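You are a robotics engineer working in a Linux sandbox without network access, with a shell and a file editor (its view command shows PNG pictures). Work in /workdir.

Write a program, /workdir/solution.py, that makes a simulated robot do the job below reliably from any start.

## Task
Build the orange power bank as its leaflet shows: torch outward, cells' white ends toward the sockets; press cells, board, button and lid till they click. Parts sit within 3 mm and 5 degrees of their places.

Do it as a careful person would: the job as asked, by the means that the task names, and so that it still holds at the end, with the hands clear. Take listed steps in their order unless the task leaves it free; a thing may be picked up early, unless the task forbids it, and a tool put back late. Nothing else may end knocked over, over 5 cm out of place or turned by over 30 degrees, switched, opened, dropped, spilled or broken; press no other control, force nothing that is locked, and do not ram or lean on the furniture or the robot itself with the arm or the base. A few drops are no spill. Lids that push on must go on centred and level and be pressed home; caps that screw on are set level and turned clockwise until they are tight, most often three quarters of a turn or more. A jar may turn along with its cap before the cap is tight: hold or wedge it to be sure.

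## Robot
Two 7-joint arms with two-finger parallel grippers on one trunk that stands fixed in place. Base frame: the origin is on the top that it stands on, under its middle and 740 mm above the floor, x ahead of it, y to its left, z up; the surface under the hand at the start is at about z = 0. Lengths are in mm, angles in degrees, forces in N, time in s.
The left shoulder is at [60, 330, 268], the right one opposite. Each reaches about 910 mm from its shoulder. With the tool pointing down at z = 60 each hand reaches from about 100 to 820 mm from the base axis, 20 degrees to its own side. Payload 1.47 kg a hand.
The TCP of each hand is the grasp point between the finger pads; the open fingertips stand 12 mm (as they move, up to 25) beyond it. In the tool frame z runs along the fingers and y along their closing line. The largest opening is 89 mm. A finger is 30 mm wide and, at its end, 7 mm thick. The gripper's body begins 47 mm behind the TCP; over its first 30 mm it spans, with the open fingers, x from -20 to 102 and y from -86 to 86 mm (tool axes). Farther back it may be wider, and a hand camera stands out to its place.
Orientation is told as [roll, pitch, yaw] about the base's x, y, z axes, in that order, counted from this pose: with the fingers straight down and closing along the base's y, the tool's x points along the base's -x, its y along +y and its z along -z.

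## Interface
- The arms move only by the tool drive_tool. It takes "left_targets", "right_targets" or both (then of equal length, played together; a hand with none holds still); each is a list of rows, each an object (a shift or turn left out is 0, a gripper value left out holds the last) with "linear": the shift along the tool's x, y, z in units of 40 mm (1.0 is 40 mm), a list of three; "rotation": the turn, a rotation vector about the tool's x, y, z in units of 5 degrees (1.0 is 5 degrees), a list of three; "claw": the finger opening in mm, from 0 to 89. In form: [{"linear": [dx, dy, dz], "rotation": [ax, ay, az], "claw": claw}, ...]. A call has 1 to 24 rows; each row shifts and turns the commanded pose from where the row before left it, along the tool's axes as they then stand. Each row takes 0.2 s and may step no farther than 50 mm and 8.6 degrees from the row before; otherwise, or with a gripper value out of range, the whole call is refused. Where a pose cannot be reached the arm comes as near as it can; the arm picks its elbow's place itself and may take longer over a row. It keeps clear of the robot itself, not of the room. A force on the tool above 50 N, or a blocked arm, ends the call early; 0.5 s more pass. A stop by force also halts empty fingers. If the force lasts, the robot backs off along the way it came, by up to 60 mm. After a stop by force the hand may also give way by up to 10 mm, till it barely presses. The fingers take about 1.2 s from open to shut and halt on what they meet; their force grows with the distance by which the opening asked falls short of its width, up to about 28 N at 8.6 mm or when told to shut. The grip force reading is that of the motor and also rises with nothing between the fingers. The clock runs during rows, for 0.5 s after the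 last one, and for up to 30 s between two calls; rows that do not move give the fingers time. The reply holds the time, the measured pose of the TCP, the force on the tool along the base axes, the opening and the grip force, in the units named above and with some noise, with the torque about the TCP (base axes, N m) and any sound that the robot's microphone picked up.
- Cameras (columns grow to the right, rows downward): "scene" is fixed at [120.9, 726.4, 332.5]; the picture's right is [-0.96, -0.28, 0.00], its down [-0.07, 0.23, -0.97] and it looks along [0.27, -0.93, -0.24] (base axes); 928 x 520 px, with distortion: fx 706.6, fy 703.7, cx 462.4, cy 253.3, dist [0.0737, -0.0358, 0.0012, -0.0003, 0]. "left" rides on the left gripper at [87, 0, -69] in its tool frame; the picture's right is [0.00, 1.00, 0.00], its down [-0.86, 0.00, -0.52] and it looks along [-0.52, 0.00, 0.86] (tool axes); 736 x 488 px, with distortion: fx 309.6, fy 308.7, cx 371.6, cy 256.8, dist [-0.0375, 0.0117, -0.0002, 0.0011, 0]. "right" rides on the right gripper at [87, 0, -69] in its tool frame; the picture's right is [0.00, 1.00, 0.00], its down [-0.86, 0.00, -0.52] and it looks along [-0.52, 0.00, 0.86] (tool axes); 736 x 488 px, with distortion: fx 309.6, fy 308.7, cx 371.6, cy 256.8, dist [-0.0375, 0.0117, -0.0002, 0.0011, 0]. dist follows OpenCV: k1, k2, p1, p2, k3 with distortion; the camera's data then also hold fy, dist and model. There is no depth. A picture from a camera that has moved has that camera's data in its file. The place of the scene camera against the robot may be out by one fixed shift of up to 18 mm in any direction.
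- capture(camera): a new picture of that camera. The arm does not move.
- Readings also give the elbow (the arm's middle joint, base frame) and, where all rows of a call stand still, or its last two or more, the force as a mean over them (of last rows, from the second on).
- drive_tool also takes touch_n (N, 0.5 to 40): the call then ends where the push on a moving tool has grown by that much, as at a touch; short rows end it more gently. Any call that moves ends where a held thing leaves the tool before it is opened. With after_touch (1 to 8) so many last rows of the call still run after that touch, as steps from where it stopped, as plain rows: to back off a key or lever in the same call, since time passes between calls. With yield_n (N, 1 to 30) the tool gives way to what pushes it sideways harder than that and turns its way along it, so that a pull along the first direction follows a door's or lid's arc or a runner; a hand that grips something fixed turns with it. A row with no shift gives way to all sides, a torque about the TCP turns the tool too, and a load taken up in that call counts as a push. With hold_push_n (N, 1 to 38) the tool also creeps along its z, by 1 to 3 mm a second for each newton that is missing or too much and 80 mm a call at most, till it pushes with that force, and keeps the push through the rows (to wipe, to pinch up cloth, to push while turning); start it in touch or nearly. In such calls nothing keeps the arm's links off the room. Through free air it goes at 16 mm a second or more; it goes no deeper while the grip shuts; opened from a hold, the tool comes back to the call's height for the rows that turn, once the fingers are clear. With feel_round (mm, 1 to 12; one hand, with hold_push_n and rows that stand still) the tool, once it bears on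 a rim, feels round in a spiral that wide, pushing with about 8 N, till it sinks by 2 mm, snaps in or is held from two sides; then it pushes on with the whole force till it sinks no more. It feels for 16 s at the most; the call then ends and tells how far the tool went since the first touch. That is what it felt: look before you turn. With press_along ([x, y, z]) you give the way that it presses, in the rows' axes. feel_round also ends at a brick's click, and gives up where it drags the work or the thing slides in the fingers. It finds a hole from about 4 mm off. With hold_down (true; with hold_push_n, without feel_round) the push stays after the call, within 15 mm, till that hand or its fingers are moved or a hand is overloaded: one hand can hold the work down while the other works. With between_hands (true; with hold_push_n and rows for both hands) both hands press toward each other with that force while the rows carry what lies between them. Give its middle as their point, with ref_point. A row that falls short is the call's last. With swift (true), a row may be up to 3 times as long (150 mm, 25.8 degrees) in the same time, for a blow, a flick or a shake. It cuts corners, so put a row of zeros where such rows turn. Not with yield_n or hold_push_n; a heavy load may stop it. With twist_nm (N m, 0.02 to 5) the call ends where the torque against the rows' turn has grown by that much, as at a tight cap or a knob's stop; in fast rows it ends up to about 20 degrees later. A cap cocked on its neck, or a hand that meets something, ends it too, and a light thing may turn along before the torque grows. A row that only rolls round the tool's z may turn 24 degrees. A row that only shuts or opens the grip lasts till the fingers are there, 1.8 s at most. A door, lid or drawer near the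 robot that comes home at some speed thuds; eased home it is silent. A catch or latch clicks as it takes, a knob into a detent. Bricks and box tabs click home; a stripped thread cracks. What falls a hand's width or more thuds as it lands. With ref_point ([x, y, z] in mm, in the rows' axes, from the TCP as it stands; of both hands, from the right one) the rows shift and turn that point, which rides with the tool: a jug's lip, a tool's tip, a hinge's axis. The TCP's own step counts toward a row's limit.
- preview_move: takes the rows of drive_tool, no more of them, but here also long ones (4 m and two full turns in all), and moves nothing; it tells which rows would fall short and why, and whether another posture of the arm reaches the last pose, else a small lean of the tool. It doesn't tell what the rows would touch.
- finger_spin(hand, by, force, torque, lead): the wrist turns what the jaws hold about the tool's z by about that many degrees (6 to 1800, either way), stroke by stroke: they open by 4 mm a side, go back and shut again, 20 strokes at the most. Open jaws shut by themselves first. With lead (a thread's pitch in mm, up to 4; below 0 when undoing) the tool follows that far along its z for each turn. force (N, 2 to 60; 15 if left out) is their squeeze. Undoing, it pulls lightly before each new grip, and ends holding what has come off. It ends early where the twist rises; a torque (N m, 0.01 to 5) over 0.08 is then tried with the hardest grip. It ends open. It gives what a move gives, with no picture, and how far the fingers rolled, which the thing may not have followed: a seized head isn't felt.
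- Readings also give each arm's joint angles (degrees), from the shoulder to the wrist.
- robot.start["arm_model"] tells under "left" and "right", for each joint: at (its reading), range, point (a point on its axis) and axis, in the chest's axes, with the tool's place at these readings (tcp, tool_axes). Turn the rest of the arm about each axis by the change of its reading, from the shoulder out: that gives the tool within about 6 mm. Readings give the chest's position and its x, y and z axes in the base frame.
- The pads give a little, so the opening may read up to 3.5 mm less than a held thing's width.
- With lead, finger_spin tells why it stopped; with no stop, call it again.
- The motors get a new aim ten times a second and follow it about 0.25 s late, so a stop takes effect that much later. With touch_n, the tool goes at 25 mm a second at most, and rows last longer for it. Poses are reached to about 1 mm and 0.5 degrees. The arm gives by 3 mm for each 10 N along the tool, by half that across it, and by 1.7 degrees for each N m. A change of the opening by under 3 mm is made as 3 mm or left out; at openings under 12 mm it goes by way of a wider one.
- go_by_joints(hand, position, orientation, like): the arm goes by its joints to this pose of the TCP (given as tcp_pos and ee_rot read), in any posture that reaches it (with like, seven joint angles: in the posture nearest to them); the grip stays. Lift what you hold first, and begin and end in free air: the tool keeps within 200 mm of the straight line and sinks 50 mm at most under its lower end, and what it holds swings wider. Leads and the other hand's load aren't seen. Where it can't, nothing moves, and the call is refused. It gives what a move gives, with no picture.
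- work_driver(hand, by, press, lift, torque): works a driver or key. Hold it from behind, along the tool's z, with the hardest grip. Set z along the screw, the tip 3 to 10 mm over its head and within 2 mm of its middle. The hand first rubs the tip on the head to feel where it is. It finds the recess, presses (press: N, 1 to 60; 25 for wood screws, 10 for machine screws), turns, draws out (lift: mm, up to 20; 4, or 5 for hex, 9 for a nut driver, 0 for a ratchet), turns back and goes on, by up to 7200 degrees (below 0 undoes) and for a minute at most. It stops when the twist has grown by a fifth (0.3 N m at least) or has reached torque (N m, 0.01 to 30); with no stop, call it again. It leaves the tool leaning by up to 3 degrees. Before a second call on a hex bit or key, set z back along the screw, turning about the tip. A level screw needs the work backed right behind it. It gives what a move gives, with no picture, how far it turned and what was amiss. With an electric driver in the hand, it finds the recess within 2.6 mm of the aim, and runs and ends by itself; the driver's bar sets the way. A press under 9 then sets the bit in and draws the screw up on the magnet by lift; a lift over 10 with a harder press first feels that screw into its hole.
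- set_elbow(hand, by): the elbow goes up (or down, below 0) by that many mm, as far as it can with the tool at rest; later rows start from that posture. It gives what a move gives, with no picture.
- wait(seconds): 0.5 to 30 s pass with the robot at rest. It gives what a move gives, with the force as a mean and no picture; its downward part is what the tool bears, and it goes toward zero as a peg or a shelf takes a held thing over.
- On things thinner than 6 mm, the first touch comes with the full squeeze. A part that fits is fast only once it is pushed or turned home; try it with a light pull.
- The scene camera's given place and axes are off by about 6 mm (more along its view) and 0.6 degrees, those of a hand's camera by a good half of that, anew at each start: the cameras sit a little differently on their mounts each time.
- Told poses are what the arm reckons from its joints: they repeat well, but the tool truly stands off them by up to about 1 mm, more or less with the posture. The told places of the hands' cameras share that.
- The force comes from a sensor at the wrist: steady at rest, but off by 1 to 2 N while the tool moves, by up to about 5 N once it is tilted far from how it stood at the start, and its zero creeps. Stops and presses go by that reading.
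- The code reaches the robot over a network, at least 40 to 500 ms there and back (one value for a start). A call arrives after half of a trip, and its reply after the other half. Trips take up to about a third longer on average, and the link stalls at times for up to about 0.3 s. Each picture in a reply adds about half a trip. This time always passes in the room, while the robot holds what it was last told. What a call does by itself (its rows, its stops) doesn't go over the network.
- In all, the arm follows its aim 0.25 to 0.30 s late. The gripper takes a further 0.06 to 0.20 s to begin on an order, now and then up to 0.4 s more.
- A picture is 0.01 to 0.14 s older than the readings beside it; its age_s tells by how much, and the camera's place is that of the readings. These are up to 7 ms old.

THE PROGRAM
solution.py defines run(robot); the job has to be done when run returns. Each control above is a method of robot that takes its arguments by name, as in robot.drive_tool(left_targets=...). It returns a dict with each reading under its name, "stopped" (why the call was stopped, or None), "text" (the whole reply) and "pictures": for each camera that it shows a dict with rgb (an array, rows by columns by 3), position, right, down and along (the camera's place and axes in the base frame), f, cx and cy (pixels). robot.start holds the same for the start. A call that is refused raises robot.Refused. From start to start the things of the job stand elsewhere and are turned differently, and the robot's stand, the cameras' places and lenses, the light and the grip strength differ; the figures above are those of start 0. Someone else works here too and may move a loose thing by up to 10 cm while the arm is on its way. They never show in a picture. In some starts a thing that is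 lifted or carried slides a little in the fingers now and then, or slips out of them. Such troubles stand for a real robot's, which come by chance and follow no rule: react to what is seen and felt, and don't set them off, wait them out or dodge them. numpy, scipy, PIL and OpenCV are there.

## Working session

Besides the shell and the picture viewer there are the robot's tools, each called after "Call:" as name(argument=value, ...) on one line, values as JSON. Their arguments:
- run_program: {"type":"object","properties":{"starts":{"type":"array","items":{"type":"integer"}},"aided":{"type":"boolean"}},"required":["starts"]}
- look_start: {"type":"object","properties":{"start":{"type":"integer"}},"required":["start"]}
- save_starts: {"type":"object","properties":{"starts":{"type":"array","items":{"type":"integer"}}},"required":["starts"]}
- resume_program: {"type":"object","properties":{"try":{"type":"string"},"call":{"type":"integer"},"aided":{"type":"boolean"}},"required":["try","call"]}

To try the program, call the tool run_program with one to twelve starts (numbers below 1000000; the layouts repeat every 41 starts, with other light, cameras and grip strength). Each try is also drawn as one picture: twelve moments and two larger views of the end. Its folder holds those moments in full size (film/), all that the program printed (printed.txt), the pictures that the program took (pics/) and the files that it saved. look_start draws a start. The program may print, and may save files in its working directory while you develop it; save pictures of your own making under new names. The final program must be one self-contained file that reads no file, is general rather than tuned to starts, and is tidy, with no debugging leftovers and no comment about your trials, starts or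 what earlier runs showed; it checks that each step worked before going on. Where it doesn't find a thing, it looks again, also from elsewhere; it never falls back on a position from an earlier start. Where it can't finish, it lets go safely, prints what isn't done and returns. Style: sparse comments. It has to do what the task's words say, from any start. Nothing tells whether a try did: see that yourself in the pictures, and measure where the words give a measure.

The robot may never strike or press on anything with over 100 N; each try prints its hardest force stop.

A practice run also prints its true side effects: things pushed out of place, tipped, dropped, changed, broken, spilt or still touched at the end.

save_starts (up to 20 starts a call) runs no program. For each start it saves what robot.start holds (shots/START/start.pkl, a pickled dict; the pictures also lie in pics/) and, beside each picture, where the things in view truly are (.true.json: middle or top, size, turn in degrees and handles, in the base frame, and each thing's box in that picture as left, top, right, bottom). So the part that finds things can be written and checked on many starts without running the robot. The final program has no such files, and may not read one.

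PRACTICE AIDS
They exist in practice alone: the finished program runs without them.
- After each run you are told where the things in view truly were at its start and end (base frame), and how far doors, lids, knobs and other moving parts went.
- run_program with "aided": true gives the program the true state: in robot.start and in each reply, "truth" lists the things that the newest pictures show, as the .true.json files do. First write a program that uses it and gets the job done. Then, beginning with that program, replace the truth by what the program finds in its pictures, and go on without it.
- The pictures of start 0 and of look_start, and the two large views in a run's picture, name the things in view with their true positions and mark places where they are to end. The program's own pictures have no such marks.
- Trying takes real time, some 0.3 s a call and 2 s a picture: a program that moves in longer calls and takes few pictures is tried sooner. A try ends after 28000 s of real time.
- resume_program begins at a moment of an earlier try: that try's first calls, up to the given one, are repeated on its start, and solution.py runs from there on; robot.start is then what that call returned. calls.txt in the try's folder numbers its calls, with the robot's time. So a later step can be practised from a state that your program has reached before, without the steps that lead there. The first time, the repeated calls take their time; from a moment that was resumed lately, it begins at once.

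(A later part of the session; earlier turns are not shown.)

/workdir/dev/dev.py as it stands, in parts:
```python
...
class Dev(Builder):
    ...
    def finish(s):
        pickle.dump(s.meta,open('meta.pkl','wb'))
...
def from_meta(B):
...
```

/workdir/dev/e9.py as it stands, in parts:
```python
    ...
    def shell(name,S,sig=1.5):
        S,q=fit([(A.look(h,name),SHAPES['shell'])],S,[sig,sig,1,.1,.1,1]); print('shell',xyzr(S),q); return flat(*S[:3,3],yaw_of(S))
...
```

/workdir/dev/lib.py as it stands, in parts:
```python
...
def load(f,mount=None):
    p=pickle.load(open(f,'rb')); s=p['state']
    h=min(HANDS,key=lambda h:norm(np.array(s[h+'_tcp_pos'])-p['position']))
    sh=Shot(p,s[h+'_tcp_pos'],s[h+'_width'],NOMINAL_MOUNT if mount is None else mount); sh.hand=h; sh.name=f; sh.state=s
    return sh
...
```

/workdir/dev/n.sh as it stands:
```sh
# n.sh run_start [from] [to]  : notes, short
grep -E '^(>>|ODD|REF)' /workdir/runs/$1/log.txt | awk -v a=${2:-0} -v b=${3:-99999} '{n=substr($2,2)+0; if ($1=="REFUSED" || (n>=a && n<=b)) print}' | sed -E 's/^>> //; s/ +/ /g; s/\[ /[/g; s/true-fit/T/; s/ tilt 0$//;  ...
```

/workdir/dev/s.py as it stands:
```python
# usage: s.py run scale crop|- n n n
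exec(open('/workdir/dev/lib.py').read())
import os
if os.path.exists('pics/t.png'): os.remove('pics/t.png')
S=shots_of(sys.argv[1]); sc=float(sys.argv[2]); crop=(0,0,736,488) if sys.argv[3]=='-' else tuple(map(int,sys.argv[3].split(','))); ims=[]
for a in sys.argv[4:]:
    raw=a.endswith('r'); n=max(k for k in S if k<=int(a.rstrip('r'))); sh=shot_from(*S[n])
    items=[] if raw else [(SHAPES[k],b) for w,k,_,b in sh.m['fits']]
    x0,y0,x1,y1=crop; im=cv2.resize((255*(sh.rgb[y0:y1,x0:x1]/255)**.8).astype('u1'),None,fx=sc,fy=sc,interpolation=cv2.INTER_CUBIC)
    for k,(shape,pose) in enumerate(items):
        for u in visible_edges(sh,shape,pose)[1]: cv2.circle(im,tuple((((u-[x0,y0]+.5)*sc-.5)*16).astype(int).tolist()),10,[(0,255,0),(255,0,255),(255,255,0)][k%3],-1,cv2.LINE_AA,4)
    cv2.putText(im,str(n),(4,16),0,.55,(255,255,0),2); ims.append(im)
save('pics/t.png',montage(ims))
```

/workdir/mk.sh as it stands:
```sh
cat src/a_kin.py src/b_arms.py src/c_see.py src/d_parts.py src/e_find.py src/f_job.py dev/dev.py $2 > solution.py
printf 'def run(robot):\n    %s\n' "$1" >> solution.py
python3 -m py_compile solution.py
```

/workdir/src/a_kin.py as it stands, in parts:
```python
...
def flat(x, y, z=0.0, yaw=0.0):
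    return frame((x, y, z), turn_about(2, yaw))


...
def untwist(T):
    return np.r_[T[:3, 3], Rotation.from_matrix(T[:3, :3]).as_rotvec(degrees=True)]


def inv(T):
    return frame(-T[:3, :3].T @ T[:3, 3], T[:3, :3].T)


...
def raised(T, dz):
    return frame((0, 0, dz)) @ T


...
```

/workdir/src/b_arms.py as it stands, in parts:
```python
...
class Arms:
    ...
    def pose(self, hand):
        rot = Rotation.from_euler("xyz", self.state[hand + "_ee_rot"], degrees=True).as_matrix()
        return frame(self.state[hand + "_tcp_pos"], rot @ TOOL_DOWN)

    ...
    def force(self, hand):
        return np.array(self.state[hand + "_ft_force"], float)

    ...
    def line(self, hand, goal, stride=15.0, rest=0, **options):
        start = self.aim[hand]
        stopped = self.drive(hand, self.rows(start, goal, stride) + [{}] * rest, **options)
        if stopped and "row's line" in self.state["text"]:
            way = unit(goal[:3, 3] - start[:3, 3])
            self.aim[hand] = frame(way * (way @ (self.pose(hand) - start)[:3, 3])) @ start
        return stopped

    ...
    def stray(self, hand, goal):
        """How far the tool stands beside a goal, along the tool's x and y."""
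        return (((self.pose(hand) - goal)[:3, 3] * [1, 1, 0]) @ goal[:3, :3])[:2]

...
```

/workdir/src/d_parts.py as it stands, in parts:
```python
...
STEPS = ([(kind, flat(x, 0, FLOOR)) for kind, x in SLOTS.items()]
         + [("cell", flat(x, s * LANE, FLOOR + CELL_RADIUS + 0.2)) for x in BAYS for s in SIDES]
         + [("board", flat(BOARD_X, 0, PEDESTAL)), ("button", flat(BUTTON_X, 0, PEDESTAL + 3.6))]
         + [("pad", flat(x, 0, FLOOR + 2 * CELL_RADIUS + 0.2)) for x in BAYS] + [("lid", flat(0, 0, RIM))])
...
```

```bash
cd /workdir && cat src/a_kin.py | sed -n 1,140p
```

```text
import collections
import copy
import functools
import heapq
import itertools

import cv2
import numpy as np
from scipy import ndimage
from scipy.spatial.transform import Rotation

HANDS = ("left", "right")
UP = np.array([0.0, 0.0, 1.0])
TOOL_DOWN = np.diag([-1.0, 1.0, -1.0])


class Trouble(Exception):
    """A step did not work out."""


class Barred(Trouble):
    """The arm cannot get there in the way that was planned."""


class Missing(Trouble):
    """Things are not where they were last seen."""


class Slipped(Trouble):
    """What the hand held has left it."""


# ---------------------------------------------------------------- geometry

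def turn_about(axis, degrees):
    a = np.radians(degrees)
    i, j = (axis + 1) % 3, (axis + 2) % 3
    out = np.zeros(np.shape(a) + (3, 3))
    out[..., axis, axis] = 1
    out[..., i, i] = out[..., j, j] = np.cos(a)
    out[..., j, i] = np.sin(a)
    out[..., i, j] = -np.sin(a)
    return out


def frame(pos=(0, 0, 0), rot=None):
    out = np.eye(4)
    out[:3, 3] = pos
    if rot is not None:
        out[:3, :3] = rot
    return out


def flat(x, y, z=0.0, yaw=0.0):
    return frame((x, y, z), turn_about(2, yaw))


def down(x, y, z, yaw=0.0):
    return frame((x, y, z), turn_about(2, yaw) @ TOOL_DOWN)


def twist(v):
    return frame(v[:3], Rotation.from_rotvec(v[3:], degrees=True).as_matrix())


def untwist(T):
    return np.r_[T[:3, 3], Rotation.from_matrix(T[:3, :3]).as_rotvec(degrees=True)]


def inv(T):
    return frame(-T[:3, :3].T @ T[:3, 3], T[:3, :3].T)


def apply(T, points):
    return np.asarray(points, float) @ T[:3, :3].T + T[:3, 3]


def raised(T, dz):
    return frame((0, 0, dz)) @ T


def yaw_of(T):
    return np.degrees(np.arctan2(T[1, 0], T[0, 0]))


def tilt_of(T):
    return np.degrees(np.arccos(np.clip(T[2, 2], -1, 1)))


def wrap(degrees, period=360.0):
    return (degrees + period / 2) % period - period / 2


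def norm(v):
    return np.linalg.norm(v, axis=-1)


def unit(v):
    return v / (norm(v)[..., None] + 1e-12)


# ---------------------------------------------------------------- arm model

LIMITS = np.array([[-175, 175], [-116, 118], [-175, 175], [-3, 181], [-175, 175], [-95, 178], [-175, 175]], float)
SHOULDER = {"left": np.array([60.0, 330, 268]), "right": np.array([60.0, -330, 268])}
SIGNS = {"left": np.array([-1.0, 1, -1, 1, -1, 1, -1]), "right": np.ones(7)}
UPPER, FORE, WRIST = np.array([52.5, 0, 293]), np.array([-77.5, 0, 342.5]), np.array([-76, 0, 246.8])
FLANGE = np.diag([-1.0, -1.0, 1.0])
JOINT_WEIGHT = np.array([1.0, 1.0, 0.7, 0.7, 0.5, 0.5, 0.25])
PARKED = {"left": np.array([-25.0, -15, 0, 115, 0, 80, -100]), "right": np.array([85.0, 14, -90, 48, 0, 100, -90])}

# Capsules (link, end, end, radius) of the right arm; the left one is its mirror image.
CAPSULES = [
    (0, (0, 0, -240), (0, 0, -130), 57), (0, (0, 0, -100), (0, 0, -90), 50), (1, (0, 0, -60), (0, 0, -5), 46), (1, (0, -5, 0), (0, 80, 0), 47),
    (2, (0, 82, 0), (0, 82, 110), 46), (2, (0, 60, 112), (0, 0, 112), 47), (2, (0, 0, 140), (0, 0, 170), 44),
    (3, (0, 0, 190), (30, 15, 260), 42), (3, (52, 15, 293), (52, -85, 293), 45),
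    (4, (0, -85, 0), (-77, -85, 70), 43), (4, (-77, -60, 70), (-77, 0, 70), 42), (4, (-77, 0, 100), (-77, 0, 170), 40),
    (5, (0, 0, -150), (0, -55, -80), 36), (5, (0, -62, -50), (0, -62, 0), 36),
    (6, (0, -40, 0), (0, 0, 0), 38), (6, (-25, 0, 5), (-76, 0, -5), 41), (6, (-76, 0, 20), (-76, 0, 90), 40),
    (7, (0, -22, -125), (0, -22, -85), 35), (7, (0, 22, -125), (0, 22, -85), 35), (7, (0, -48, -75), (0, 48, -75), 22),
    (7, (87, 0, -72), (87, 0, -72), 21), (7, (40, 0, -112), (70, 0, -88), 10), (7, (-42, 0, -115), (-42, 0, -115), 24)]


def _balls():
    rows = []
    for link, a, b, radius in CAPSULES:
        count = 1 + int(np.ceil(norm(np.subtract(b, a)) / 32))
        rows += [(link, *p, radius) for p in np.linspace(a, b, count)]
    return np.array(rows)


BALLS = _balls()


def forward(hand, q):
    """Each link's rotation and origin; the last are the tool's."""
    a = np.asarray(q, float) * SIGNS[hand]
    rots = [np.broadcast_to(np.eye(3), a.shape[:-1] + (3, 3))]
    for i in range(7):
        rots.append(rots[-1] @ turn_about(1 if i % 2 else 2, a[..., i]))
```

```bash
cd /workdir && for x in "0 88 101" "8 186 202" "15 110 124"; do set -- $x; echo == $1; awk -v a=$2 -v b=$3 '{n=($1==">>")?substr($2,2)+0:substr($1,2)+0; if(n>=a&&n<=b)print}' runs/035_start$1/log.txt | sed -E 's/ q=\[[^]]*\]//; s/ +/ /g' | cut -c1-260; done
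```

```text
== 0
#88 go_by_joints right {} t=110.7 p=[517.5, -270.0, 666.8] r=[31.9, -13.8, -94.9] F=[-0.2, 0.2, -0.6] M=[-0.05, -0.07, -0.01] w=88.8 g=0.1 dq=4.4
#89 go_by_joints left {} t=112.7 p=[249.6, -84.2, 81.4] r=[0.0, 0.0, -112.1] F=[-0.2, -0.2, 0.1] M=[0.02, -0.02, 0.0] w=2.4 g=23.9 dq=0.9
#90 preview_move left {} ['every row is in reach']
#91 drive_tool left {} t=113.5 p=[249.5, -84.2, 80.9] r=[-0.1, 0.0, -112.2] F=[-0.4, 0.0, 0.0] M=[0.0, -0.05, 0.01] w=2.4 g=24.2
#92 wait None {'seconds': 0.5}
#93 capture None {'camera': 'left'}
>> #93 load contact plate [-0.02 0.5 0.05 1.1 -0. 0.01] 0.96 | true-fit [-0.8 -1.4 -0.9] 0 tilt 0
>> #93 shell [ 0.29 0.13 -0.18 0. -0.01 -0.03] 0.93 | true-fit [-0.1 -0.4 -1.7] 0 tilt 0
#94 drive_tool left {} t=116.2 p=[249.7, -84.6, 55.7] r=[-0.1, 0.0, -112.2] F=[0.0, 0.0, -0.3] M=[0.0, 0.01, 0.01] w=2.4 g=24.2
#95 wait None {'seconds': 0.5}
#96 capture None {'camera': 'left'}
>> #96 shell [-0.06 -0.33 0.16 -0. -0.02 0. ] 0.92 | true-fit [ 0.1 -0.1 -1.9] 0 tilt 0
#97 drive_tool left {'touch_n': 4} t=118.7 p=[248.6, -85.0, 52.6] r=[-0.1, 0.0, -112.2] F=[-0.1, 0.1, 0.1] M=[-0.01, 0.0, 0.01] w=2.4 g=24.7
#98 drive_tool left {} t=119.7 p=[249.6, -84.4, 56.8] r=[-0.1, 0.0, -112.2] F=[-0.2, 0.0, 0.0] M=[0.0, -0.02, 0.0] w=2.4 g=24.6
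#99 drive_tool left {'touch_n': 4} t=120.9 p=[249.5, -84.7, 53.0] r=[-0.1, 0.0, -112.2] F=[-0.3, 0.0, 0.1] M=[0.0, -0.04, 0.0] w=2.4 g=24.7
#100 drive_tool left {'touch_n': 4} t=122.9 p=[249.8, -85.2, 46.7] r=[-0.1, 0.0, -112.2] F=[-0.2, 0.2, 0.5] M=[-0.02, -0.01, 0.0] w=2.4 g=24.6 ["stopped in row 7 (left hand): the force on the tool changed by as much as was asked; the commanded pose now lies on
>> #100 down contact plate [-0.27 0.68 -7.56 0.1 -0. -0.08] 0.0 
#101 drive_tool left {} t=124.2 p=[250.0, -84.8, 55.4] r=[-0.1, 0.0, -112.2] F=[-0.3, 0.2, 0.0] M=[-0.02, -0.04, 0.0] w=2.4 g=24.3
== 8
#186 go_by_joints right {} t=279.1 p=[468.0, -48.9, 86.1] r=[-24.9, 21.3, 145.8] F=[0.0, -0.4, -0.7] M=[0.07, -0.06, 0.04] w=2.4 g=24.3 dq=0.4
#187 go_by_joints right {} t=282.3 p=[191.7, 93.1, 80.2] r=[-0.2, 0.1, 90.6] F=[0.1, -0.5, 0.0] M=[0.08, 0.0, 0.01] w=2.4 g=24.8 dq=4.6
#188 preview_move right {} ['every row is in reach']
#189 drive_tool right {} t=283.6 p=[191.5, 93.1, 80.1] r=[-0.2, 0.1, 90.6] F=[0.1, -0.5, -0.1] M=[0.07, 0.01, 0.0] w=2.4 g=24.7
#190 wait None {'seconds': 0.5}
#191 capture None {'camera': 'right'}
>> #191 load socket plate [-0. -0.1 -0.69 -0.04 -0. 0. ] 0.85 | true-fit [-0.7 -0.1 1.9] 0 tilt 0
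>> #191 shell [-0.3 0.46 0.17 -0. -0.01 0.02] 0.98 | true-fit [-0.8 0.8 -0.6] 1 tilt 0
#192 drive_tool right {} t=287.0 p=[192.1, 92.5, 55.2] r=[-0.2, 0.1, 90.6] F=[0.6, -0.4, -0.6] M=[0.05, 0.08, 0.01] w=2.4 g=24.8
#193 wait None {'seconds': 0.5}
#194 capture None {'camera': 'right'}
>> #194 shell [ 0.04 0.07 0.2 -0. -0. -0.03] 0.98 | true-fit [-0.7 0.9 -0.8] 1 tilt 0
#195 drive_tool right {'touch_n': 4} t=290.1 p=[192.1, 92.4, 52.1] r=[-0.2, 0.1, 90.6] F=[0.7, -0.4, -0.7] M=[0.05, 0.09, 0.02] w=2.4 g=23.9
#196 drive_tool right {} t=291.3 p=[191.5, 93.2, 55.4] r=[-0.2, 0.1, 90.6] F=[0.3, -0.5, -0.2] M=[0.08, 0.03, 0.0] w=2.4 g=25.0
#197 drive_tool right {'touch_n': 4} t=292.7 p=[191.5, 93.3, 51.9] r=[-0.2, 0.1, 90.6] F=[0.5, -0.8, -0.3] M=[0.13, 0.05, 0.01] w=2.4 g=24.8
#198 drive_tool right {} t=293.9 p=[191.1, 91.8, 56.0] r=[-0.2, 0.1, 90.6] F=[-0.1, -0.4, -0.7] M=[0.05, -0.02, 0.01] w=2.4 g=24.0
#199 drive_tool right {'touch_n': 4} t=295.4 p=[191.5, 92.1, 51.7] r=[-0.2, 0.1, 90.6] F=[0.4, -0.5, -0.5] M=[0.07, 0.04, 0.01] w=2.4 g=24.0
#200 drive_tool right {'touch_n': 4} t=297.8 p=[191.7, 92.7, 44.2] r=[-0.2, 0.1, 90.6] F=[0.4, -0.6, 0.5] M=[0.09, 0.05, 0.01] w=2.4 g=24.8 ["stopped in row 9 (right hand): the force on the tool changed by as much as was asked; the commanded pose now lies on t
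>> #200 down socket plate [-0.11 -0.42 -5.83 0.2 0.1 -0.23] 0.0 
#201 drive_tool right {} t=299.4 p=[192.2, 93.0, 54.6] r=[-0.2, 0.1, 90.6] F=[0.3, -0.3, -0.8] M=[0.05, 0.03, 0.01] w=2.4 g=24.7
#202 drive_tool right {} t=300.4 p=[192.1, 92.8, 55.4] r=[-0.2, 0.1, 90.6] F=[0.2, -0.7, -0.5] M=[0.1, 0.02, 0.0] w=2.4 g=24.7
== 15
#110 go_by_joints left {} t=160.6 p=[142.5, -122.6, 80.5] r=[-0.2, 0.0, -175.1] F=[0.3, 0.0, 0.2] M=[0.0, 0.04, 0.01] w=2.3 g=24.5 dq=2.3
#111 preview_move left {} ['every row is in reach']
#112 drive_tool left {} t=161.8 p=[142.4, -122.3, 80.3] r=[-0.2, -0.1, -175.1] F=[0.2, -0.2, 0.2] M=[0.03, 0.01, 0.0] w=2.3 g=24.9
#113 wait None {'seconds': 0.5}
#114 capture None {'camera': 'left'}
>> #114 load contact plate [ 0.01 -0.23 0.01 -0.03 0. -0. ] 0.96 | true-fit [ 0.9 0.2 -0.2] 0 tilt 0
>> #114 shell [-0.28 -0.51 0.04 -0. -0.01 0. ] 0.97 | true-fit [ 0.2 -0.2 -0.5] -0 tilt 0
#115 drive_tool left {} t=165.1 p=[142.0, -121.9, 54.8] r=[-0.2, -0.1, -175.1] F=[-0.1, 0.0, 0.2] M=[0.0, -0.02, 0.0] w=2.3 g=24.4
#116 wait None {'seconds': 0.5}
#117 capture None {'camera': 'left'}
>> #117 shell [ 0.21 0.27 -0.1 -0.01 0. -0.01] 0.97 | true-fit [-0. -0. -0.4] -0 tilt 0
#118 drive_tool left {'touch_n': 4} t=168.1 p=[142.1, -122.2, 51.4] r=[-0.2, -0.1, -175.1] F=[0.0, -0.2, 0.2] M=[0.03, 0.01, 0.01] w=2.3 g=24.1
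#119 drive_tool left {} t=169.2 p=[142.5, -122.1, 55.6] r=[-0.2, -0.1, -175.1] F=[-0.1, -0.5, 0.0] M=[0.06, -0.03, 0.01] w=2.3 g=24.5
#120 drive_tool left {'touch_n': 4} t=170.6 p=[142.6, -121.9, 52.0] r=[-0.2, -0.1, -175.1] F=[0.1, -0.1, -0.1] M=[0.01, 0.01, 0.0] w=2.3 g=24.2
#121 drive_tool left {} t=171.8 p=[143.6, -122.8, 55.8] r=[-0.2, -0.1, -175.1] F=[0.0, -0.1, -0.1] M=[0.02, -0.02, 0.0] w=2.3 g=24.2
#122 drive_tool left {'touch_n': 4} t=173.2 p=[142.9, -122.1, 51.4] r=[-0.2, -0.1, -175.1] F=[0.2, 0.0, 0.1] M=[0.0, 0.03, 0.01] w=2.3 g=25.0
#123 drive_tool left {'touch_n': 4} t=175.5 p=[143.0, -122.9, 45.9] r=[-0.2, -0.1, -175.1] F=[0.2, -0.2, 0.5] M=[0.02, 0.04, 0.01] w=2.3 g=24.7 ["stopped in row 8 (left hand): the force on the tool changed by as much as was asked; the commanded pose now lies o
>> #123 down contact plate [ 0.32 0.69 -8.11 0.2 -0.1 0.17] 0.0 
#124 drive_tool left {} t=176.9 p=[142.4, -122.1, 53.6] r=[-0.2, -0.1, -175.1] F=[0.2, -0.1, 0.0] M=[0.01, 0.03, 0.0] w=2.3 g=25.2
```

```bash
cd /workdir && ls runs | tail -60 | tr '\n' ' '; echo; for d in runs/035_start{0,5,8,15,16}; do echo == $d; grep -E '>> #[0-9]+ down .* plate' $d/log.txt | sed -E 's/ +/ /g' | cut -c1-90; done; for d in runs/027_* runs/028_*; do echo == $d; grep -E '>> #[0-9]+ down .* plate' $d/log.txt | sed -E 's/ +/ /g' | cut -c1-90 | head -8; done
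```

```text
015_start13 016_start13 017_start13 018_start13 019_start4 020_start4 021_start4 022_start4 023_start4 024_start4 025_start0 025_start1 025_start10 025_start2 025_start3 025_start5 025_start6 025_start7 025_start8 025_start9 026_start45 026_start52 026_start53 026_start54 026_start55 026_start56 026_start57 026_start58 026_start59 026_start60 027_start0 027_start13 027_start2 027_start5 028_start0 028_start1 028_start2 028_start3 028_start4 028_start5 028_start6 028_start7 028_start8 028_start9 029_start8 030_start8 031_start4 032_start9 033_start6 034_start6 035_start0 035_start10 035_start11 035_start12 035_start14 035_start15 035_start16 035_start3 035_start5 035_start8 
== runs/035_start0
>> #59 down torch plate [-0.57 0.68 0.17 -0.1 0.1 0.03] 0.0 
>> #100 down contact plate [-0.27 0.68 -7.56 0.1 -0. -0.08] 0.0 
>> #112 down contact plate [-0.12 0.39 -8.78 0.1 -0. -0.1 ] 0.0 
>> #122 down contact plate [-0.43 0.02 -8.86 0.1 -0. -0.09] 0.0 
>> #136 down contact plate [-0.28 0.82 -7.51 0.1 -0. -0.08] 0.0 
>> #144 down contact plate [ 0.19 0.33 -7.84 0.1 -0. -0.08] 0.0 
>> #154 down contact plate [ 0.16 0.4 -9.08 0.1 -0. -0.16] 0.0 
>> #168 down contact plate [-0.17 0.12 -8.62 0.1 -0. -0.16] 0.0 
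>> #178 down contact plate [ 0.15 0.36 -8.75 0.1 -0. -0.16] 0.0 
>> #186 down contact plate [-0.23 0.28 -8.65 0.1 -0.1 -0.17] 0.0 
>> #192 down contact plate [-0.54 0.86 -9.12 0.1 -0. -0.14] 0.0 
>> #198 down contact plate [ 0.47 0.38 -8.97 0.1 -0. -0.16] 0.0 
== runs/035_start5
>> #73 down torch plate [-0.47 -0.23 -8.81 0.1 -0. -0.17] 0.0 
>> #81 down torch plate [-0.89 0.03 -8.58 0.1 -0. -0.17] 0.0 
>> #91 down torch plate [-0.65 -0.9 -9.31 0.1 0. 0.02] 0.0 
>> #103 down torch plate [-0.19 -0.97 0.17 0.1 -0. -0.01] 0.0 
>> #145 down contact plate [-0.12 1.1 -0.35 -0.2 0.1 0.11] 0.0 
>> #186 down socket plate [ 0.45 0.15 -9.88 0.1 -0.1 -0.06] 0.0 
>> #194 down socket plate [-0.24 0.04 -9.53 0.1 -0. -0.1 ] 0.0 
>> #204 down socket plate [-0.19 -0.56 -9.48 0.1 -0.1 -0.08] 0.0 
>> #210 down socket plate [ 1.07 0.3 -9.97 0.1 -0. -0.09] 0.0 
>> #216 down socket plate [ 0.71 0.04 -7.67 0.1 -0. -0.1 ] 0.0 
>> #226 down socket plate [-0.73 -0.12 -9.87 0.1 -0. -0.08] 0.0 
>> #234 down socket plate [ 0.03 0.3 -9.79 0.1 -0.1 -0.09] 0.0 
>> #246 down socket plate [-0.18 -0.18 -9.83 0.1 -0. -0.13] 0.0 
>> #252 down socket plate [ 0.14 -0.51 -9.98 0.1 -0.1 -0.11] 0.0 
>> #258 down socket plate [-0.1 0.28 -9.91 0.1 -0.1 -0.11] 0.0 
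>> #268 down socket plate [-0.16 -0.19 -9.79 0.1 -0. -0.13] 0.0 
== runs/035_start8
>> #66 down torch plate [-0.01 0.26 -0.15 0.06 0.2 -0.19] 0.0 
>> #104 down torch plate [ 0.46 0.02 -0.62 -0.1 -0.1 -0.04] 0.0 
>> #154 down contact plate [-0.58 -0.19 -0.86 0.1 -0.2 -0.17] 0.0 
>> #200 down socket plate [-0.11 -0.42 -5.83 0.2 0.1 -0.23] 0.0 
>> #208 down socket plate [-0.38 -0.4 -7.98 0.2 0.1 -0.12] 0.0 
>> #216 down socket plate [-0.62 -0.11 -8.35 0.2 0.1 -0.11] 0.0 
>> #230 down socket plate [-0.19 0.2 -8.16 0.2 0.1 -0.1 ] 0.0 
>> #242 down socket plate [-0.35 -0.11 -6.05 0.2 0.1 -0.15] 0.0 
>> #250 down socket plate [-0.52 -0.28 -8.21 0.2 0.1 -0.03] 0.0 
>> #262 down socket plate [-0.29 0.11 -8.38 0.2 0.1 -0.06] 0.0 
>> #268 down socket plate [ 0.08 0.77 -8.07 0.2 0.1 -0.08] 0.0 
>> #280 down socket plate [-0.11 0.09 -8.49 0.2 0.1 -0.06] 0.0 
>> #288 down socket plate [-0.46 0.12 -8.25 0.2 0.1 -0.08] 0.0 
>> #300 down socket plate [-0.73 -0.24 -8.04 0.2 0.1 -0.1 ] 0.0 
== runs/035_start15
>> #80 down torch plate [ 0.14 0.98 0.35 0.1 0.2 -0.16] 0.0 
>> #123 down contact plate [ 0.32 0.69 -8.11 0.2 -0.1 0.17] 0.0 
>> #131 down contact plate [-0.03 0.91 -9.28 0.2 0. 0.17] 0.0 
>> #139 down contact plate [ 0.12 0.07 -9.12 0.2 -0.1 0.16] 0.0 
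>> #147 down contact plate [-0.19 0.49 -7.93 0.2 -0.1 0.17] 0.0 
>> #161 down contact plate [ 0.07 -0.02 -8.03 0.2 -0.1 0.17] 0.0 
>> #171 down contact plate [ 0.21 0.78 -9.3 0.2 0. 0.09] 0.0 
>> #183 down contact plate [ 0.33 0.58 -9.28 0.2 -0.1 0.08] 0.0 
>> #191 down contact plate [ 0.26 0.76 -9.37 0.2 -0.1 0.08] 0.0 
>> #199 down contact plate [ 0.06 0.16 -9.32 0.2 -0.1 0.07] 0.0 
>> #209 down contact plate [ 0.07 0.72 -9.25 0.2 -0.1 0.06] 0.0 
>> #217 down contact plate [-0.13 0.48 -9.22 0.2 -0.1 0.07] 0.0 
== runs/035_start16
>> #68 down torch plate [-0.09 -0.13 -1.11 -0.1 0.1 -0.01] 0.0 
>> #116 down contact plate [ -0.33 0.65 -10.57 0. 0. -0.09] 0.0 
>> #122 down contact plate [ 0.17 -0.47 -10.93 0. 0. -0.11] 0.0 
>> #128 down contact plate [ 0.17 -0.26 -2.29 0. 0. -0.09] 0.0 
>> #164 down socket plate [-1.61 0.15 -8.26 -0.1 -0. 0.01] 0.0 
>> #174 down socket plate [-1.71 -0.42 -8.69 -0.1 -0. 0.01] 0.0 
>> #180 down socket plate [-1.78 -0.18 -8.5 -0.09 -0. 0.04] 0.0 
>> #194 down socket plate [-2.09 0.03 -8.54 -0.09 -0. 0.04] 0.0 
>> #206 down socket plate [-1.38 -0.25 -6.28 -0.09 -0. 0.05] 0.0 
>> #218 down socket plate [-1.53 -0.07 -8.43 -0.2 -0. 0. ] 0.0 
>> #232 down socket plate [-1.84 0.3 -8.56 -0.1 -0. 0.01] 0.0 
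>> #242 down socket plate [-1.89 0.11 -8.53 -0.1 -0. 0. ] 0.0 
>> #252 down socket plate [-2.33 -0.16 -8.38 -0.09 -0. 0.04] 0.0 
>> #266 down socket plate [-2.52 -0.1 -8.31 -0.09 -0. 0.03] 0.0 
>> #280 down socket plate [-1.82 -0.29 -8.56 -0.09 -0. 0.05] 0.0 
== runs/027_start0
>> #48 down torch plate [-0.19 -0.03 0.76 -0. -0.1 -0.07] 0.0 
>> #80 down contact plate [-0.36 0.35 1.04 -0.1 -0.2 -0.05] 0.0 
>> #112 down socket plate [-0.19 -0.05 0.32 -0. -0.1 -0. ] 0.0 
== runs/027_start13
>> #50 down torch plate [ 0.35 0.44 0.15 -0.1 -0.2 0.05] 0.0 
>> #82 down contact plate [-0.05 0.39 -0.27 -0.1 0. -0.11] 0.0 
>> #114 down socket plate [0.14 0.5 0.37 0.1 0.1 0.14] 0.0 
== runs/027_start2
>> #74 down torch plate [ 0.43 0.63 -0.18 -0.2 0. -0.12] 0.0 
>> #108 down contact plate [ 0.58 0.43 -0.41 -0.2 -0.1 0.14] 0.0 
>> #141 down socket plate [-0.17 0.41 0.26 -0.2 0. -0.01] 0.0 
== runs/027_start5
>> #63 down torch plate [ 0.62 -0.11 -0.34 0.2 -0. -0.16] 0.0 
>> #96 down contact plate [ 0.01 0.34 -11.54 -0. -0.2 -0.21] 0.0 
>> #104 down contact plate [ 0.33 0.53 -11.03 -0.1 -0.2 -0.19] 0.0 
>> #110 down contact plate [ 0.56 0.15 -11.04 -0. -0.2 -0.2 ] 0.0 
>> #122 down contact plate [ 0.4 0.61 -11.02 -0.1 -0.2 -0.16] 0.0 
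>> #128 down contact plate [ 0.1 0.55 -11.01 -0.1 -0.2 -0.16] 0.0 
>> #136 down contact plate [ 0.43 1.09 -10.35 -0. -0.2 -0.15] 0.0 
>> #146 down contact plate [ 0.12 0.77 -11.36 -0.1 -0.2 -0.24] 0.0 
== runs/028_start0
>> #57 down torch plate [-0.19 0.31 0.39 0. -0. 0.04] 0.0 
>> #98 down contact plate [-0.36 0.47 0.75 0.1 -0.1 0.07] 0.0 
>> #147 down socket plate [-0.12 0.67 -0.83 -0.2 -0. 0.25] 0.0 
== runs/028_start1
>> #98 down torch plate [-0.73 -0.3 -0.01 0. -0.1 0.13] 0.0 
>> #146 down contact plate [-0.28 0.52 0.35 -0.08 0.1 0.08] 0.0 
>> #188 down socket plate [-0.78 0.05 0.69 0.07 0.1 -0.12] 0.0 
== runs/028_start2
>> #90 down torch plate [-0.26 0.67 -0.63 -0.1 0. -0.01] 0.0 
>> #130 down contact plate [-0.19 -0.14 0.28 0.1 -0. -0.1 ] 0.0 
>> #171 down socket plate [ 0.17 1.09 -8.91 0.1 0. 0.23] 0.0 
>> #177 down socket plate [0.11 1.09 0.43 0.1 0.1 0.14] 0.0 
== runs/028_start3
>> #78 down torch plate [-0.56 0.1 -0.08 -0.03 -0.1 -0.14] 0.0 
== runs/028_start4
>> #59 down torch plate [ 0.54 0.57 -10.99 -0.1 -0.1 -0.04] 0.0 
>> #65 down torch plate [ 0.1 0.64 -10.78 -0.1 -0.1 -0.12] 0.0 
>> #71 down torch plate [ 0.58 0.76 -1.7 -0.1 0. -0.16] 0.0 
>> #85 down torch plate [ 0.45 0.66 -10.35 -0.1 -0.1 -0.18] 0.0 
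>> #93 down torch plate [ 0.44 0.38 -10.84 -0.1 -0.1 -0.16] 0.0 
>> #99 down torch plate [ 0.54 0.69 -10.6 -0.1 -0.1 -0.22] 0.0 
>> #105 down torch plate [ 0.62 0.53 -1.64 -0.1 0. -0.22] 0.0 
>> #119 down torch plate [ 0.42 0.49 -10.65 -0.1 -0.1 -0.03] 0.0 
== runs/028_start5
>> #73 down torch plate [ 0.3 -0.35 0.2 -0.1 0. -0.01] 0.0 
>> #117 down contact plate [ 0.03 0.64 0.01 0.1 -0. -0.01] 0.0 
== runs/028_start6
>> #62 down torch plate [ 0.69 0.31 -9.58 -0.2 0.1 -0.39] 0.0 
>> #72 down torch plate [ 0.87 0.27 0.01 -0.2 0.1 0.11] 0.0 
>> #113 down contact plate [ 0.66 0.06 -0.08 -0.1 0.1 -0.03] 0.0 
>> #155 down socket plate [ 1.27 0.41 -0.74 0.19 0.1 0.04] 0.0 
== runs/028_start7
>> #58 down torch plate [ 1.06 -0.02 -0.21 -0.16 -0.1 0.26] 0.0 
>> #105 down contact plate [-0.86 0.04 -0.28 -0.1 0.2 0.04] 0.0 
>> #148 down socket plate [-0.5 0.37 -0.01 -0.1 -0.2 -0.05] 0.0 
== runs/028_start8
>> #64 down torch plate [-0.4 0.09 -0.44 -0.12 0.2 -0.09] 0.0 
== runs/028_start9
>> #57 down torch plate [ 0.19 -0.48 0.55 0.1 -0.1 0.22] 0.0 
>> #99 down contact plate [-0.17 -0.61 0.7 -0.02 0. -0.12] 0.0 
>> #143 down socket plate [-0.2 -0.21 -1.59 0.18 -0.2 0.18] 0.0 
>> #149 down socket plate [ 0.21 -0.26 -1.47 0.19 -0.2 0.19] 0.0 
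```

```bash
cd /workdir && grep -E '^#100 ' runs/035_start0/log.txt | cut -c200-900; python3 dev/s.py 035_start0 3 290,190,470,330 93 96 >/dev/null; ls runs/035_start0/pics | head -50 | tr '\n' ' '
```

```text
in row 7 (left hand): the force on the tool changed by as much as was asked; the commanded pose now lies on the row's line, as far along as the tool got"]
000_left.json 000_left.png 000_right.json 000_right.png 000_scene.json 000_scene.png 006_left.json 006_left.png 009_left.json 009_left.png 013_left.json 013_left.png 016_left.json 016_left.png 022_left.json 022_left.png 026_left.json 026_left.png 037_left.json 037_left.png 043_left.json 043_left.png 047_left.json 047_left.png 060_left.json 060_left.png 063_left.json 063_left.png 078_left.json 078_left.png 087_left.json 087_left.png 094_left.json 094_left.png 097_left.json 097_left.png 110_left.json 110_left.png 113_left.json 113_left.png 123_left.json 123_left.png 136_left.json 136_left.png 148_left.json 148_left.png 164_left.json 164_left.png 173_left.json 173_left.png 
```

```bash
cd /workdir && cat dev/x3.py dev/embed.py; cat dev/ed.py; sh dev/n.sh 035_start0 60 100; sed -n 1,260p src/c_see.py
```

```text
def probe(robot):
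    B=Dev(robot); h=from_meta(B); kind,seat=STEPS[len(B.fitted)]
    try: B.press(kind,seat,0)
    except Trouble as e: print(e)
    B.finish(); print(*[l[:150] for l in open('log.txt') if l.startswith(('>>','ODD'))],sep='')
# embed.py run meta N | embed.py run state K  -> prints EMBED line, and the call to resume from
import sys,glob,pickle,re
d='/workdir/runs/'+sys.argv[1]
if sys.argv[2]=='meta': b=pickle.dumps(pickle.load(open(d+'/meta.pkl','rb'))[int(sys.argv[3])]); n=int(sys.argv[3])
else:
    b=open(d+'/state%s.pkl'%sys.argv[3],'rb').read(); n=int(re.search(r'>> #(\d+) ==== STEP %s '%sys.argv[3],open(d+'/log.txt').read())[1])
open('/workdir/solution.py','a').write("EMBED='%s'\n"%b.hex())
calls=open(d+'/calls.txt').read().strip().split('\n'); mine=[l for l in open(d+'/log.txt') if l.startswith('#')]
print(d.split('/')[-1],'calls',len(calls),calls[-1],'mine',len(mine),'->',n+int(calls[-1].split()[0])-len(mine))
def sub(f,a,b,n=1):
    f='/workdir/src/'+f+'.py' if '/' not in f else f
    s=open(f).read(); assert s.count(a)>=1,(f,a); open(f,'w').write(s.replace(a,b,n))
def cut(f,a,b,new):
    f='/workdir/src/'+f+'.py' if '/' not in f else f
    s=open(f).read(); i=s.index(a); j=s.index(b,i+1) if b else len(s); open(f,'w').write(s[:i]+new+s[j:])
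#65 shell [-0.01 -0.01 0.03 0 -0.01 0.01] 0.92 | T [0.2 -0.4 -1.9] 0
#65 check torch plate [0.41 -0.18 0.12 -0.04 -0.03 0.05] 0.96 | T [-0.4 -0.3 -1.2] 0
#65 paint torch plate 0.97
#65 ==== STEP 1 contact plate real 139s
#65 plan contact plate left cost 74 price 0 [201.8 -308.38] lift 0.0
ODD #75 preview_move left ["left hand would fall short: row 3, 4 (row 3: the arm would meet the robot's body; short by 7.0 mm and 0.0 degrees; no clea
#82 sight contact plate [1.24 -1.12 1.48 0 0 -0.61] 0.93 | T [-0.8 -0.3 -1.5] 1
#85 shut contact plate [-0.17 -0.45 0.48 0 0 -0.11] (2.4, 24.0) 
#93 load contact plate [-0.02 0.5 0.05 1.1 0 0.01] 0.96 | T [-0.8 -1.4 -0.9] 0
#93 shell [0.29 0.13 -0.18 0 -0.01 -0.03] 0.93 | T [-0.1 -0.4 -1.7] 0
#96 shell [-0.06 -0.33 0.16 0 -0.02 0 ] 0.92 | T [0.1 -0.1 -1.9] 0
#100 down contact plate [-0.27 0.68 -7.56 0.1 0 -0.08] 0.0 
# ---------------------------------------------------------------- shapes

class Solid:
    """A convex prism: an anticlockwise outline drawn out along one axis."""

    def __init__(self, outline, low, high, axis=2, paint="orange", smooth=False):
        outline, n = np.asarray(outline, float), len(outline)
        order = np.argsort([(axis + 1) % 3, (axis + 2) % 3, axis])
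        side = unit(np.roll(outline, -1, 0) - outline)
        self.corners = np.vstack([np.c_[outline, np.full(n, h)] for h in (low, high)])[:, order]
        self.normals = np.vstack([np.c_[side[:, 1], -side[:, 0], np.zeros(n)], -UP, UP])[:, order]
        self.offsets = (self.corners @ self.normals.T).max(0)
        self.paint = paint
        self.edges = []
        for i in range(n):
            j = (i + 1) % n
            self.edges += [(i, j, i, n, False), (n + i, n + j, i, n + 1, False), (j, n + j, i, j, smooth)]

    def moved(self, T):
        solid = copy.copy(self)
        solid.corners, solid.normals = apply(T, self.corners), self.normals @ T[:3, :3].T
        solid.offsets = (solid.corners @ solid.normals.T).max(0)
        return solid


def box(x, y, z, paint="orange"):
    (x0, x1), (y0, y1) = sorted(x), sorted(y)
    return Solid([(x0, y0), (x1, y0), (x1, y1), (x0, y1)], min(z), max(z), 2, paint)


def drum(radius, span, axis, paint, centre=(0, 0), sides=24):
    a = np.linspace(0, 2 * np.pi, sides, endpoint=False)
    return Solid(radius * np.c_[np.cos(a), np.sin(a)] + centre, *sorted(span), axis, paint, smooth=True)


def slab(u, v, cut, span, axis, paint, facets=1):
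    """A rectangle with its corners cut or rounded, drawn out along an axis."""
    outline = []
    for k, centre in enumerate([(u[1] - cut, v[1] - cut), (u[0] + cut, v[1] - cut), (u[0] + cut, v[0] + cut), (u[1] - cut, v[0] + cut)]):
        a = np.radians(90 * k + np.linspace(0, 90, facets + 1))
        outline += list(centre + cut * np.c_[np.cos(a), np.sin(a)])
    return Solid(outline, *sorted(span), axis, paint, smooth=facets > 1)


class Shape:
    """Solids, with points along those of their edges that can show. Blinds only hide."""

    def __init__(self, solids, spacing=2.0, blinds=()):
        self.solids = solids
        every = list(solids) + list(blinds)
        self.normals = np.vstack([s.normals for s in every])
        self.offsets = np.concatenate([s.offsets for s in every])
        self.firsts = np.cumsum([0] + [len(s.offsets) for s in every[:-1]])
        self.corners = np.vstack([s.corners for s in solids])
        rows, base = [], 0
        for k, s in enumerate(solids):
            for a, b, f, g, smooth in s.edges:
                count = max(1, int(round(norm(s.corners[a] - s.corners[b]) / spacing)))
                rows += [(base + a, base + b, self.firsts[k] + f, self.firsts[k] + g, smooth, k, (i + 0.5) / count) for i in range(count)]
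            base += len(s.corners)
        rows = np.array(rows)
        a, b, f, g = rows[:, :4].astype(int).T
        points = self.corners[a] + rows[:, 6:] * (self.corners[b] - self.corners[a])
        beside = [self.distance(points + 0.08 * (p * self.normals[f] + q * self.normals[g])) < 0 for p, q in ((1, -1), (-1, 1), (1, 1))]
        keep = ~np.any(beside, 0)
        self.ends, self.share, self.points = np.c_[a, b][keep], rows[keep, 6:], points[keep]
        self.tangents = unit(self.corners[b] - self.corners[a])[keep]
        self.faces = np.stack([self.normals[f], self.normals[g]], 1)[keep]
        self.smooth = rows[keep, 4] > 0
        self.paints = np.array([s.paint for s in solids])[rows[keep, 5].astype(int)]

    def distance(self, points):
        return np.maximum.reduceat(points @ self.normals.T - self.offsets, self.firsts, 1).min(1)

    def hides(self, eye, points, margin=-0.05):
        """Whether the shape, grown by the margin, stands between the eye and each point."""
        out = (points @ self.normals.T - self.offsets - margin).astype(np.float32)
        rate = ((eye - points) @ self.normals.T).astype(np.float32)
        rate[rate == 0] = 1e-6
        t = -out / rate
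        enter = np.maximum.reduceat(np.where(rate < 0, t, 0), self.firsts, 1)
        leave = np.minimum.reduceat(np.where(rate > 0, t, 1), self.firsts, 1)
        return (enter < leave).any(1)


# ---------------------------------------------------------------- cameras

NOMINAL_MOUNT = frame((86.8, 0, -68.8), turn_about(1, -31.15) @ turn_about(2, 90))


def sample(image, uv):
    grid = uv.reshape(len(uv), -1, 2).astype(np.float32)
    return cv2.remap(image, grid, None, cv2.INTER_LINEAR, borderMode=cv2.BORDER_REPLICATE).reshape(uv.shape[:-1] + (3,))


class Shot:
    """A hand camera's picture, with the tool's pose and opening as it was taken."""

    def __init__(self, picture, tcp, opening, mount):
        self.rgb = np.asarray(picture["rgb"], np.float32)
        axes = Rotation.from_matrix(np.array([picture[k] for k in ("right", "down", "along")], float).T).as_matrix()
        self.tool = frame(tcp, axes @ NOMINAL_MOUNT[:3, :3].T)
        self.camera = self.tool @ mount
        self.opening = opening
        self.focal = np.array([picture["f"], picture.get("fy", picture["f"])], float)
        self.centre = np.array([picture["cx"], picture["cy"]], float)
        self.dist = np.array(picture.get("dist", np.zeros(5)), float)
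        self.size = np.array(self.rgb.shape[1::-1])
        self.blinds = []

    def among(self, things, margin=0.25):
        shot = copy.copy(self)
        shot.blinds = self.blinds + [(thing.shape, thing.pose, margin) for thing in things]
        return shot

    def pixels(self, points):
        c = (points - self.camera[:3, 3]) @ self.camera[:3, :3]
        x, y = np.moveaxis(np.clip(c[..., :2] / np.maximum(c[..., 2:], 1), -2.5, 2.5), -1, 0)
        k1, k2, p1, p2, k3 = self.dist
        r = np.minimum(x * x + y * y, 3)
        gain = 1 + r * (k1 + r * (k2 + r * k3))
        return np.stack([x * gain + 2 * p1 * x * y + p2 * (r + 2 * x * x),
                         y * gain + p1 * (r + 2 * y * y) + 2 * p2 * x * y], -1) * self.focal + self.centre

    def colours(self, uv):
        return sample(self.rgb, uv)

    def shows(self, points):
        uv = self.pixels(points)
        seen = ((uv > 4) & (uv < self.size - 5)).all(1)
        for shape, pose, margin in self.blinds:
            back = inv(pose)
            seen[seen] = ~shape.hides(apply(back, self.camera[:3, 3]), apply(back, points[seen]), margin)
        return seen


# ---------------------------------------------------------------- fitting

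HUES = {"orange": (50, 17), "red": (27, 15), "yellow": (80, 16), "green": (168, 24), "blue": (258, 17), "mat": (220, 18)}


def ramp(value, low, high):
    return np.clip((value - low) / (high - low), 0, 1)


def likeness(rgb, paint):
    """How well colours go with a paint, from 0 to 1, in light or shade."""
    r, g, b = np.moveaxis(rgb, -1, 0)
    total = r + g + b + 30
    u, v = (r - g) / total, ((r + g) / 2 - b) / total
    chroma = np.hypot(u, v)
    if paint in HUES:
        hue, spread = HUES[paint]
        return ramp(chroma, 0.06, 0.13) * ramp(np.abs(wrap(np.degrees(np.arctan2(v, u)) - hue)), 1.3 * spread, 0.7 * spread)
    if paint == "black":
        return ramp(total, 260, 150)
    return ramp(chroma, 0.16, 0.09) if paint in ("white", "grey") else np.ones_like(total)


def visible_edges(shot, shape, pose):
    """The edge points in view: their indices, pixels, outward normals and whether they are on the outline."""
    eye = apply(inv(pose), shot.camera[:3, 3])
    sight = unit(eye - shape.points)
    facing = (shape.faces * sight[:, None]).sum(2)
    rim = facing.min(1) <= 0
    index = np.flatnonzero((facing.max(1) > 0) & (rim | ~shape.smooth) & (np.abs((sight * shape.tangents).sum(1)) < 0.95))
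    index = index[~shape.hides(eye, shape.points[index])]
    index = index[shot.shows(apply(pose, shape.points[index]))]
    points = shape.points[index]
    side = unit(np.cross(sight[index], shape.tangents[index]))
    side *= np.where((side * shape.faces[index].sum(1)).sum(1) < 0, -1, 1)[:, None]
    uv, ahead, aside = (shot.pixels(apply(pose, p)) for p in (points, points + 0.1 * shape.tangents[index], points + 0.1 * side))
    normal = unit(ahead - uv)[:, ::-1] * [1, -1]
    normal *= np.where((normal * (aside - uv)).sum(1) < 0, -1, 1)[:, None]
    return index, uv, normal, rim[index] & ~shape.hides(eye, eye + 3 * (points + 0.7 * side - eye))


def edge_evidence(shot, shape, pose, reach):
    """Per edge point: how it moves across its edge with the pose, and places and strengths of edges near it."""
    index, uv, normal, outline = visible_edges(shot, shape, pose)
    keep = outline | (shape.paints[index] != "black")
    index, uv, normal, outline = index[keep], uv[keep], normal[keep], outline[keep]
    steps = np.arange(-reach - 2, reach + 2.1, 0.5)
    if len(index) < 4:
        return np.zeros((0, 6)), *np.zeros((2, 0, len(steps) - 8)), np.zeros(0)
    along = normal[:, None, None, ::-1] * [1, -1] * np.arange(-2.5, 3)[:, None]
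    colours = shot.colours(uv[:, None, None] + steps[:, None, None] * normal[:, None, None] + along).mean(2)
    slope = norm(colours[:, 2:] - colours[:, :-2])
    left, mid, right = slope[:, 2:-4], slope[:, 3:-3], slope[:, 4:-2]
    top = (mid > left) & (mid >= right)
    places = steps[4:-4] + top * 0.25 * (left - right) / np.minimum(left - 2 * mid + right, -1e-9)
    inside, outside = colours[:, :-8], colours[:, 8:]
    contrast = (0.6 * mid + 0.15 * norm(outside - inside)) / (colours[:, 4:-4].mean(2) + 30)
    lighter = (inside - outside).sum(2) / ((inside + outside).sum(2) + 60)
    fitting = np.ones(top.shape)
    for paint in set(shape.paints[index]):
        rows = shape.paints[index] == paint
        near, far = likeness(inside[rows], paint), likeness(outside[rows], paint)
        if paint == "black":
            step = near * ramp(-lighter[rows], 0, 0.1)
        elif paint == "white":
            step = near * np.maximum(ramp(lighter[rows], -0.02, 0.08), 1 - far)
        else:
            step = near * (1 - (0.75 if paint in HUES else 0.3) * far)
        fitting[rows] = np.where(outline[rows, None], step, np.maximum(near, far))
    strength = top * contrast ** 2 / (contrast ** 2 + 0.1 ** 2) * (0.08 + 0.92 * fitting)
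    moved = [shot.pixels(apply(pose @ twist(0.01 * d), shape.points[index])) for d in np.eye(6)]
    return ((np.array(moved) - uv) * normal).sum(2).T / 0.01, places, strength, np.where(outline, 1.0, 0.5)


def best_offset(J, strength, weight, sigma, reach):
    """Searches the prior's range for the twist that brings most points onto edges."""
    rng = np.random.default_rng(1)
    leverage = (J @ np.linalg.inv(J.T @ J / len(J) + np.diag(1 / sigma ** 2)) * J).sum(1)
    some = np.argsort(rng.uniform(size=len(J)) / (leverage + 1e-6))[:300]
    weight = weight * (leverage + 0.5) ** (0.8 if len(J) <= 300 else 0.4)
    J, strength, weight = J[some], strength[some], weight[some]
    tries = np.vstack([np.zeros(6), 1.2 * sigma * rng.normal(size=(900, 6))])
    blur = max(reach / 6, 1.5)
    while True:
        kernel = np.exp(-0.5 * (np.arange(-6 * blur, 6 * blur + 0.1) / (2 * blur)) ** 2)
        spread = ndimage.grey_dilation(np.log(strength + 1e-3), structure=np.log(kernel)[None], mode="constant", cval=-9)
        cell = np.clip(np.rint(2 * (tries @ J.T + reach)), 0, strength.shape[1] - 1).astype(int)
        score = np.exp(spread)[np.arange(len(J)), cell] @ weight / weight.sum() - 0.006 * ((tries / sigma) ** 2).sum(1)
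        best = tries[np.argsort(-score)[:30]]
        if blur <= 1.0:
            return best[0]
        jitter = np.linalg.cholesky(np.linalg.inv(J.T @ J / len(J) / (0.6 * blur) ** 2 + np.diag(4 / sigma ** 2)))
        tries = np.vstack([best, np.repeat(best, 15, 0) + rng.normal(size=(450, 6)) @ jitter.T])
        blur = max(1.0, np.round(1.3 * blur) / 2)


def fit(views, guess, sigma, search=True):
    """The pose near the guess whose edges suit the (shot, shape) views best, and the share of edges found.

    sigma says how far off the guess may be, along and about its own axes."""
    sigma, x = np.array(sigma, float), np.zeros(6)
    reach, share = 3, 0.0
    if search:
        J = np.vstack([edge_evidence(shot, shape, guess, 0)[0] for shot, shape in views])
        reach = int(np.clip(2.5 * np.percentile(norm(J * sigma), 80), 4, 40)) if len(J) else 4
    for stage in range(4):
        found = [edge_evidence(shot, shape, guess @ twist(x), reach) for shot, shape in views]
        J, places, strength, weight = (np.concatenate(part) for part in zip(*found))
        if len(J) < 8:
            return guess, 0.0
        if search and stage == 0:
            x, reach = best_offset(J, strength, weight, sigma, reach), 4
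            continue
        trust = np.concatenate([np.full(len(f[0]), min(1.0, 70 / max(len(f[0]), 1))) for f in found])
        step = np.zeros(6)
        for blur in ((1.6, 1.3, 1.1), (1.2, 1.0, 0.9), (0.9, 0.8, 0.8))[max(stage - 1, 0)]:
            pull = strength * np.exp(-0.5 * ((places - (J @ step)[:, None]) / blur) ** 2)
            total = pull.sum(1)
            w = trust * total / (total + 0.3)
            target = (pull * places).sum(1) / (total + 1e-9)
            step = np.linalg.solve((J.T * w) @ J + np.diag(1 / sigma ** 2), (J.T * w) @ target - x / sigma ** 2)
        x = x + step
        share = ramp(total, 0.05, 0.4) @ weight / weight.sum()
    return guess @ twist(x), share
```

```bash
cd /workdir && cat > dev/x4.py <<'E'
def probe(robot):
    B=Dev(robot); h=from_meta(B); kind,seat=STEPS[len(B.fitted)]; load=B.load
    for dx in (0,0.5,-0.5,1,-1,1.5,-1.5,2,-2):
        goal=B.shell.pose@seat@flat(dx,0)@inv(load.offset)
        B.line(h,raised(goal,14),3,rest=1); s0=B.stray(h,goal)
        B.line(h,raised(goal,4),1.2,touch_n=4)
        T=inv(B.shell.pose@seat)@B.pose(h)@load.offset
        print(dx,s0,untwist(T),B.force(h))
        B.line(h,raised(goal,17),3)
    B.finish()
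E
sh mk.sh 'probe(robot)' dev/x4.py; python3 dev/embed.py 035_start0 meta 96;  python3 dev/s.py 035_start0 3 270,170,470,330 82 96
```

```text
035_start0 calls 199 199 230.2 s drive_tool mine 199 -> 96
```

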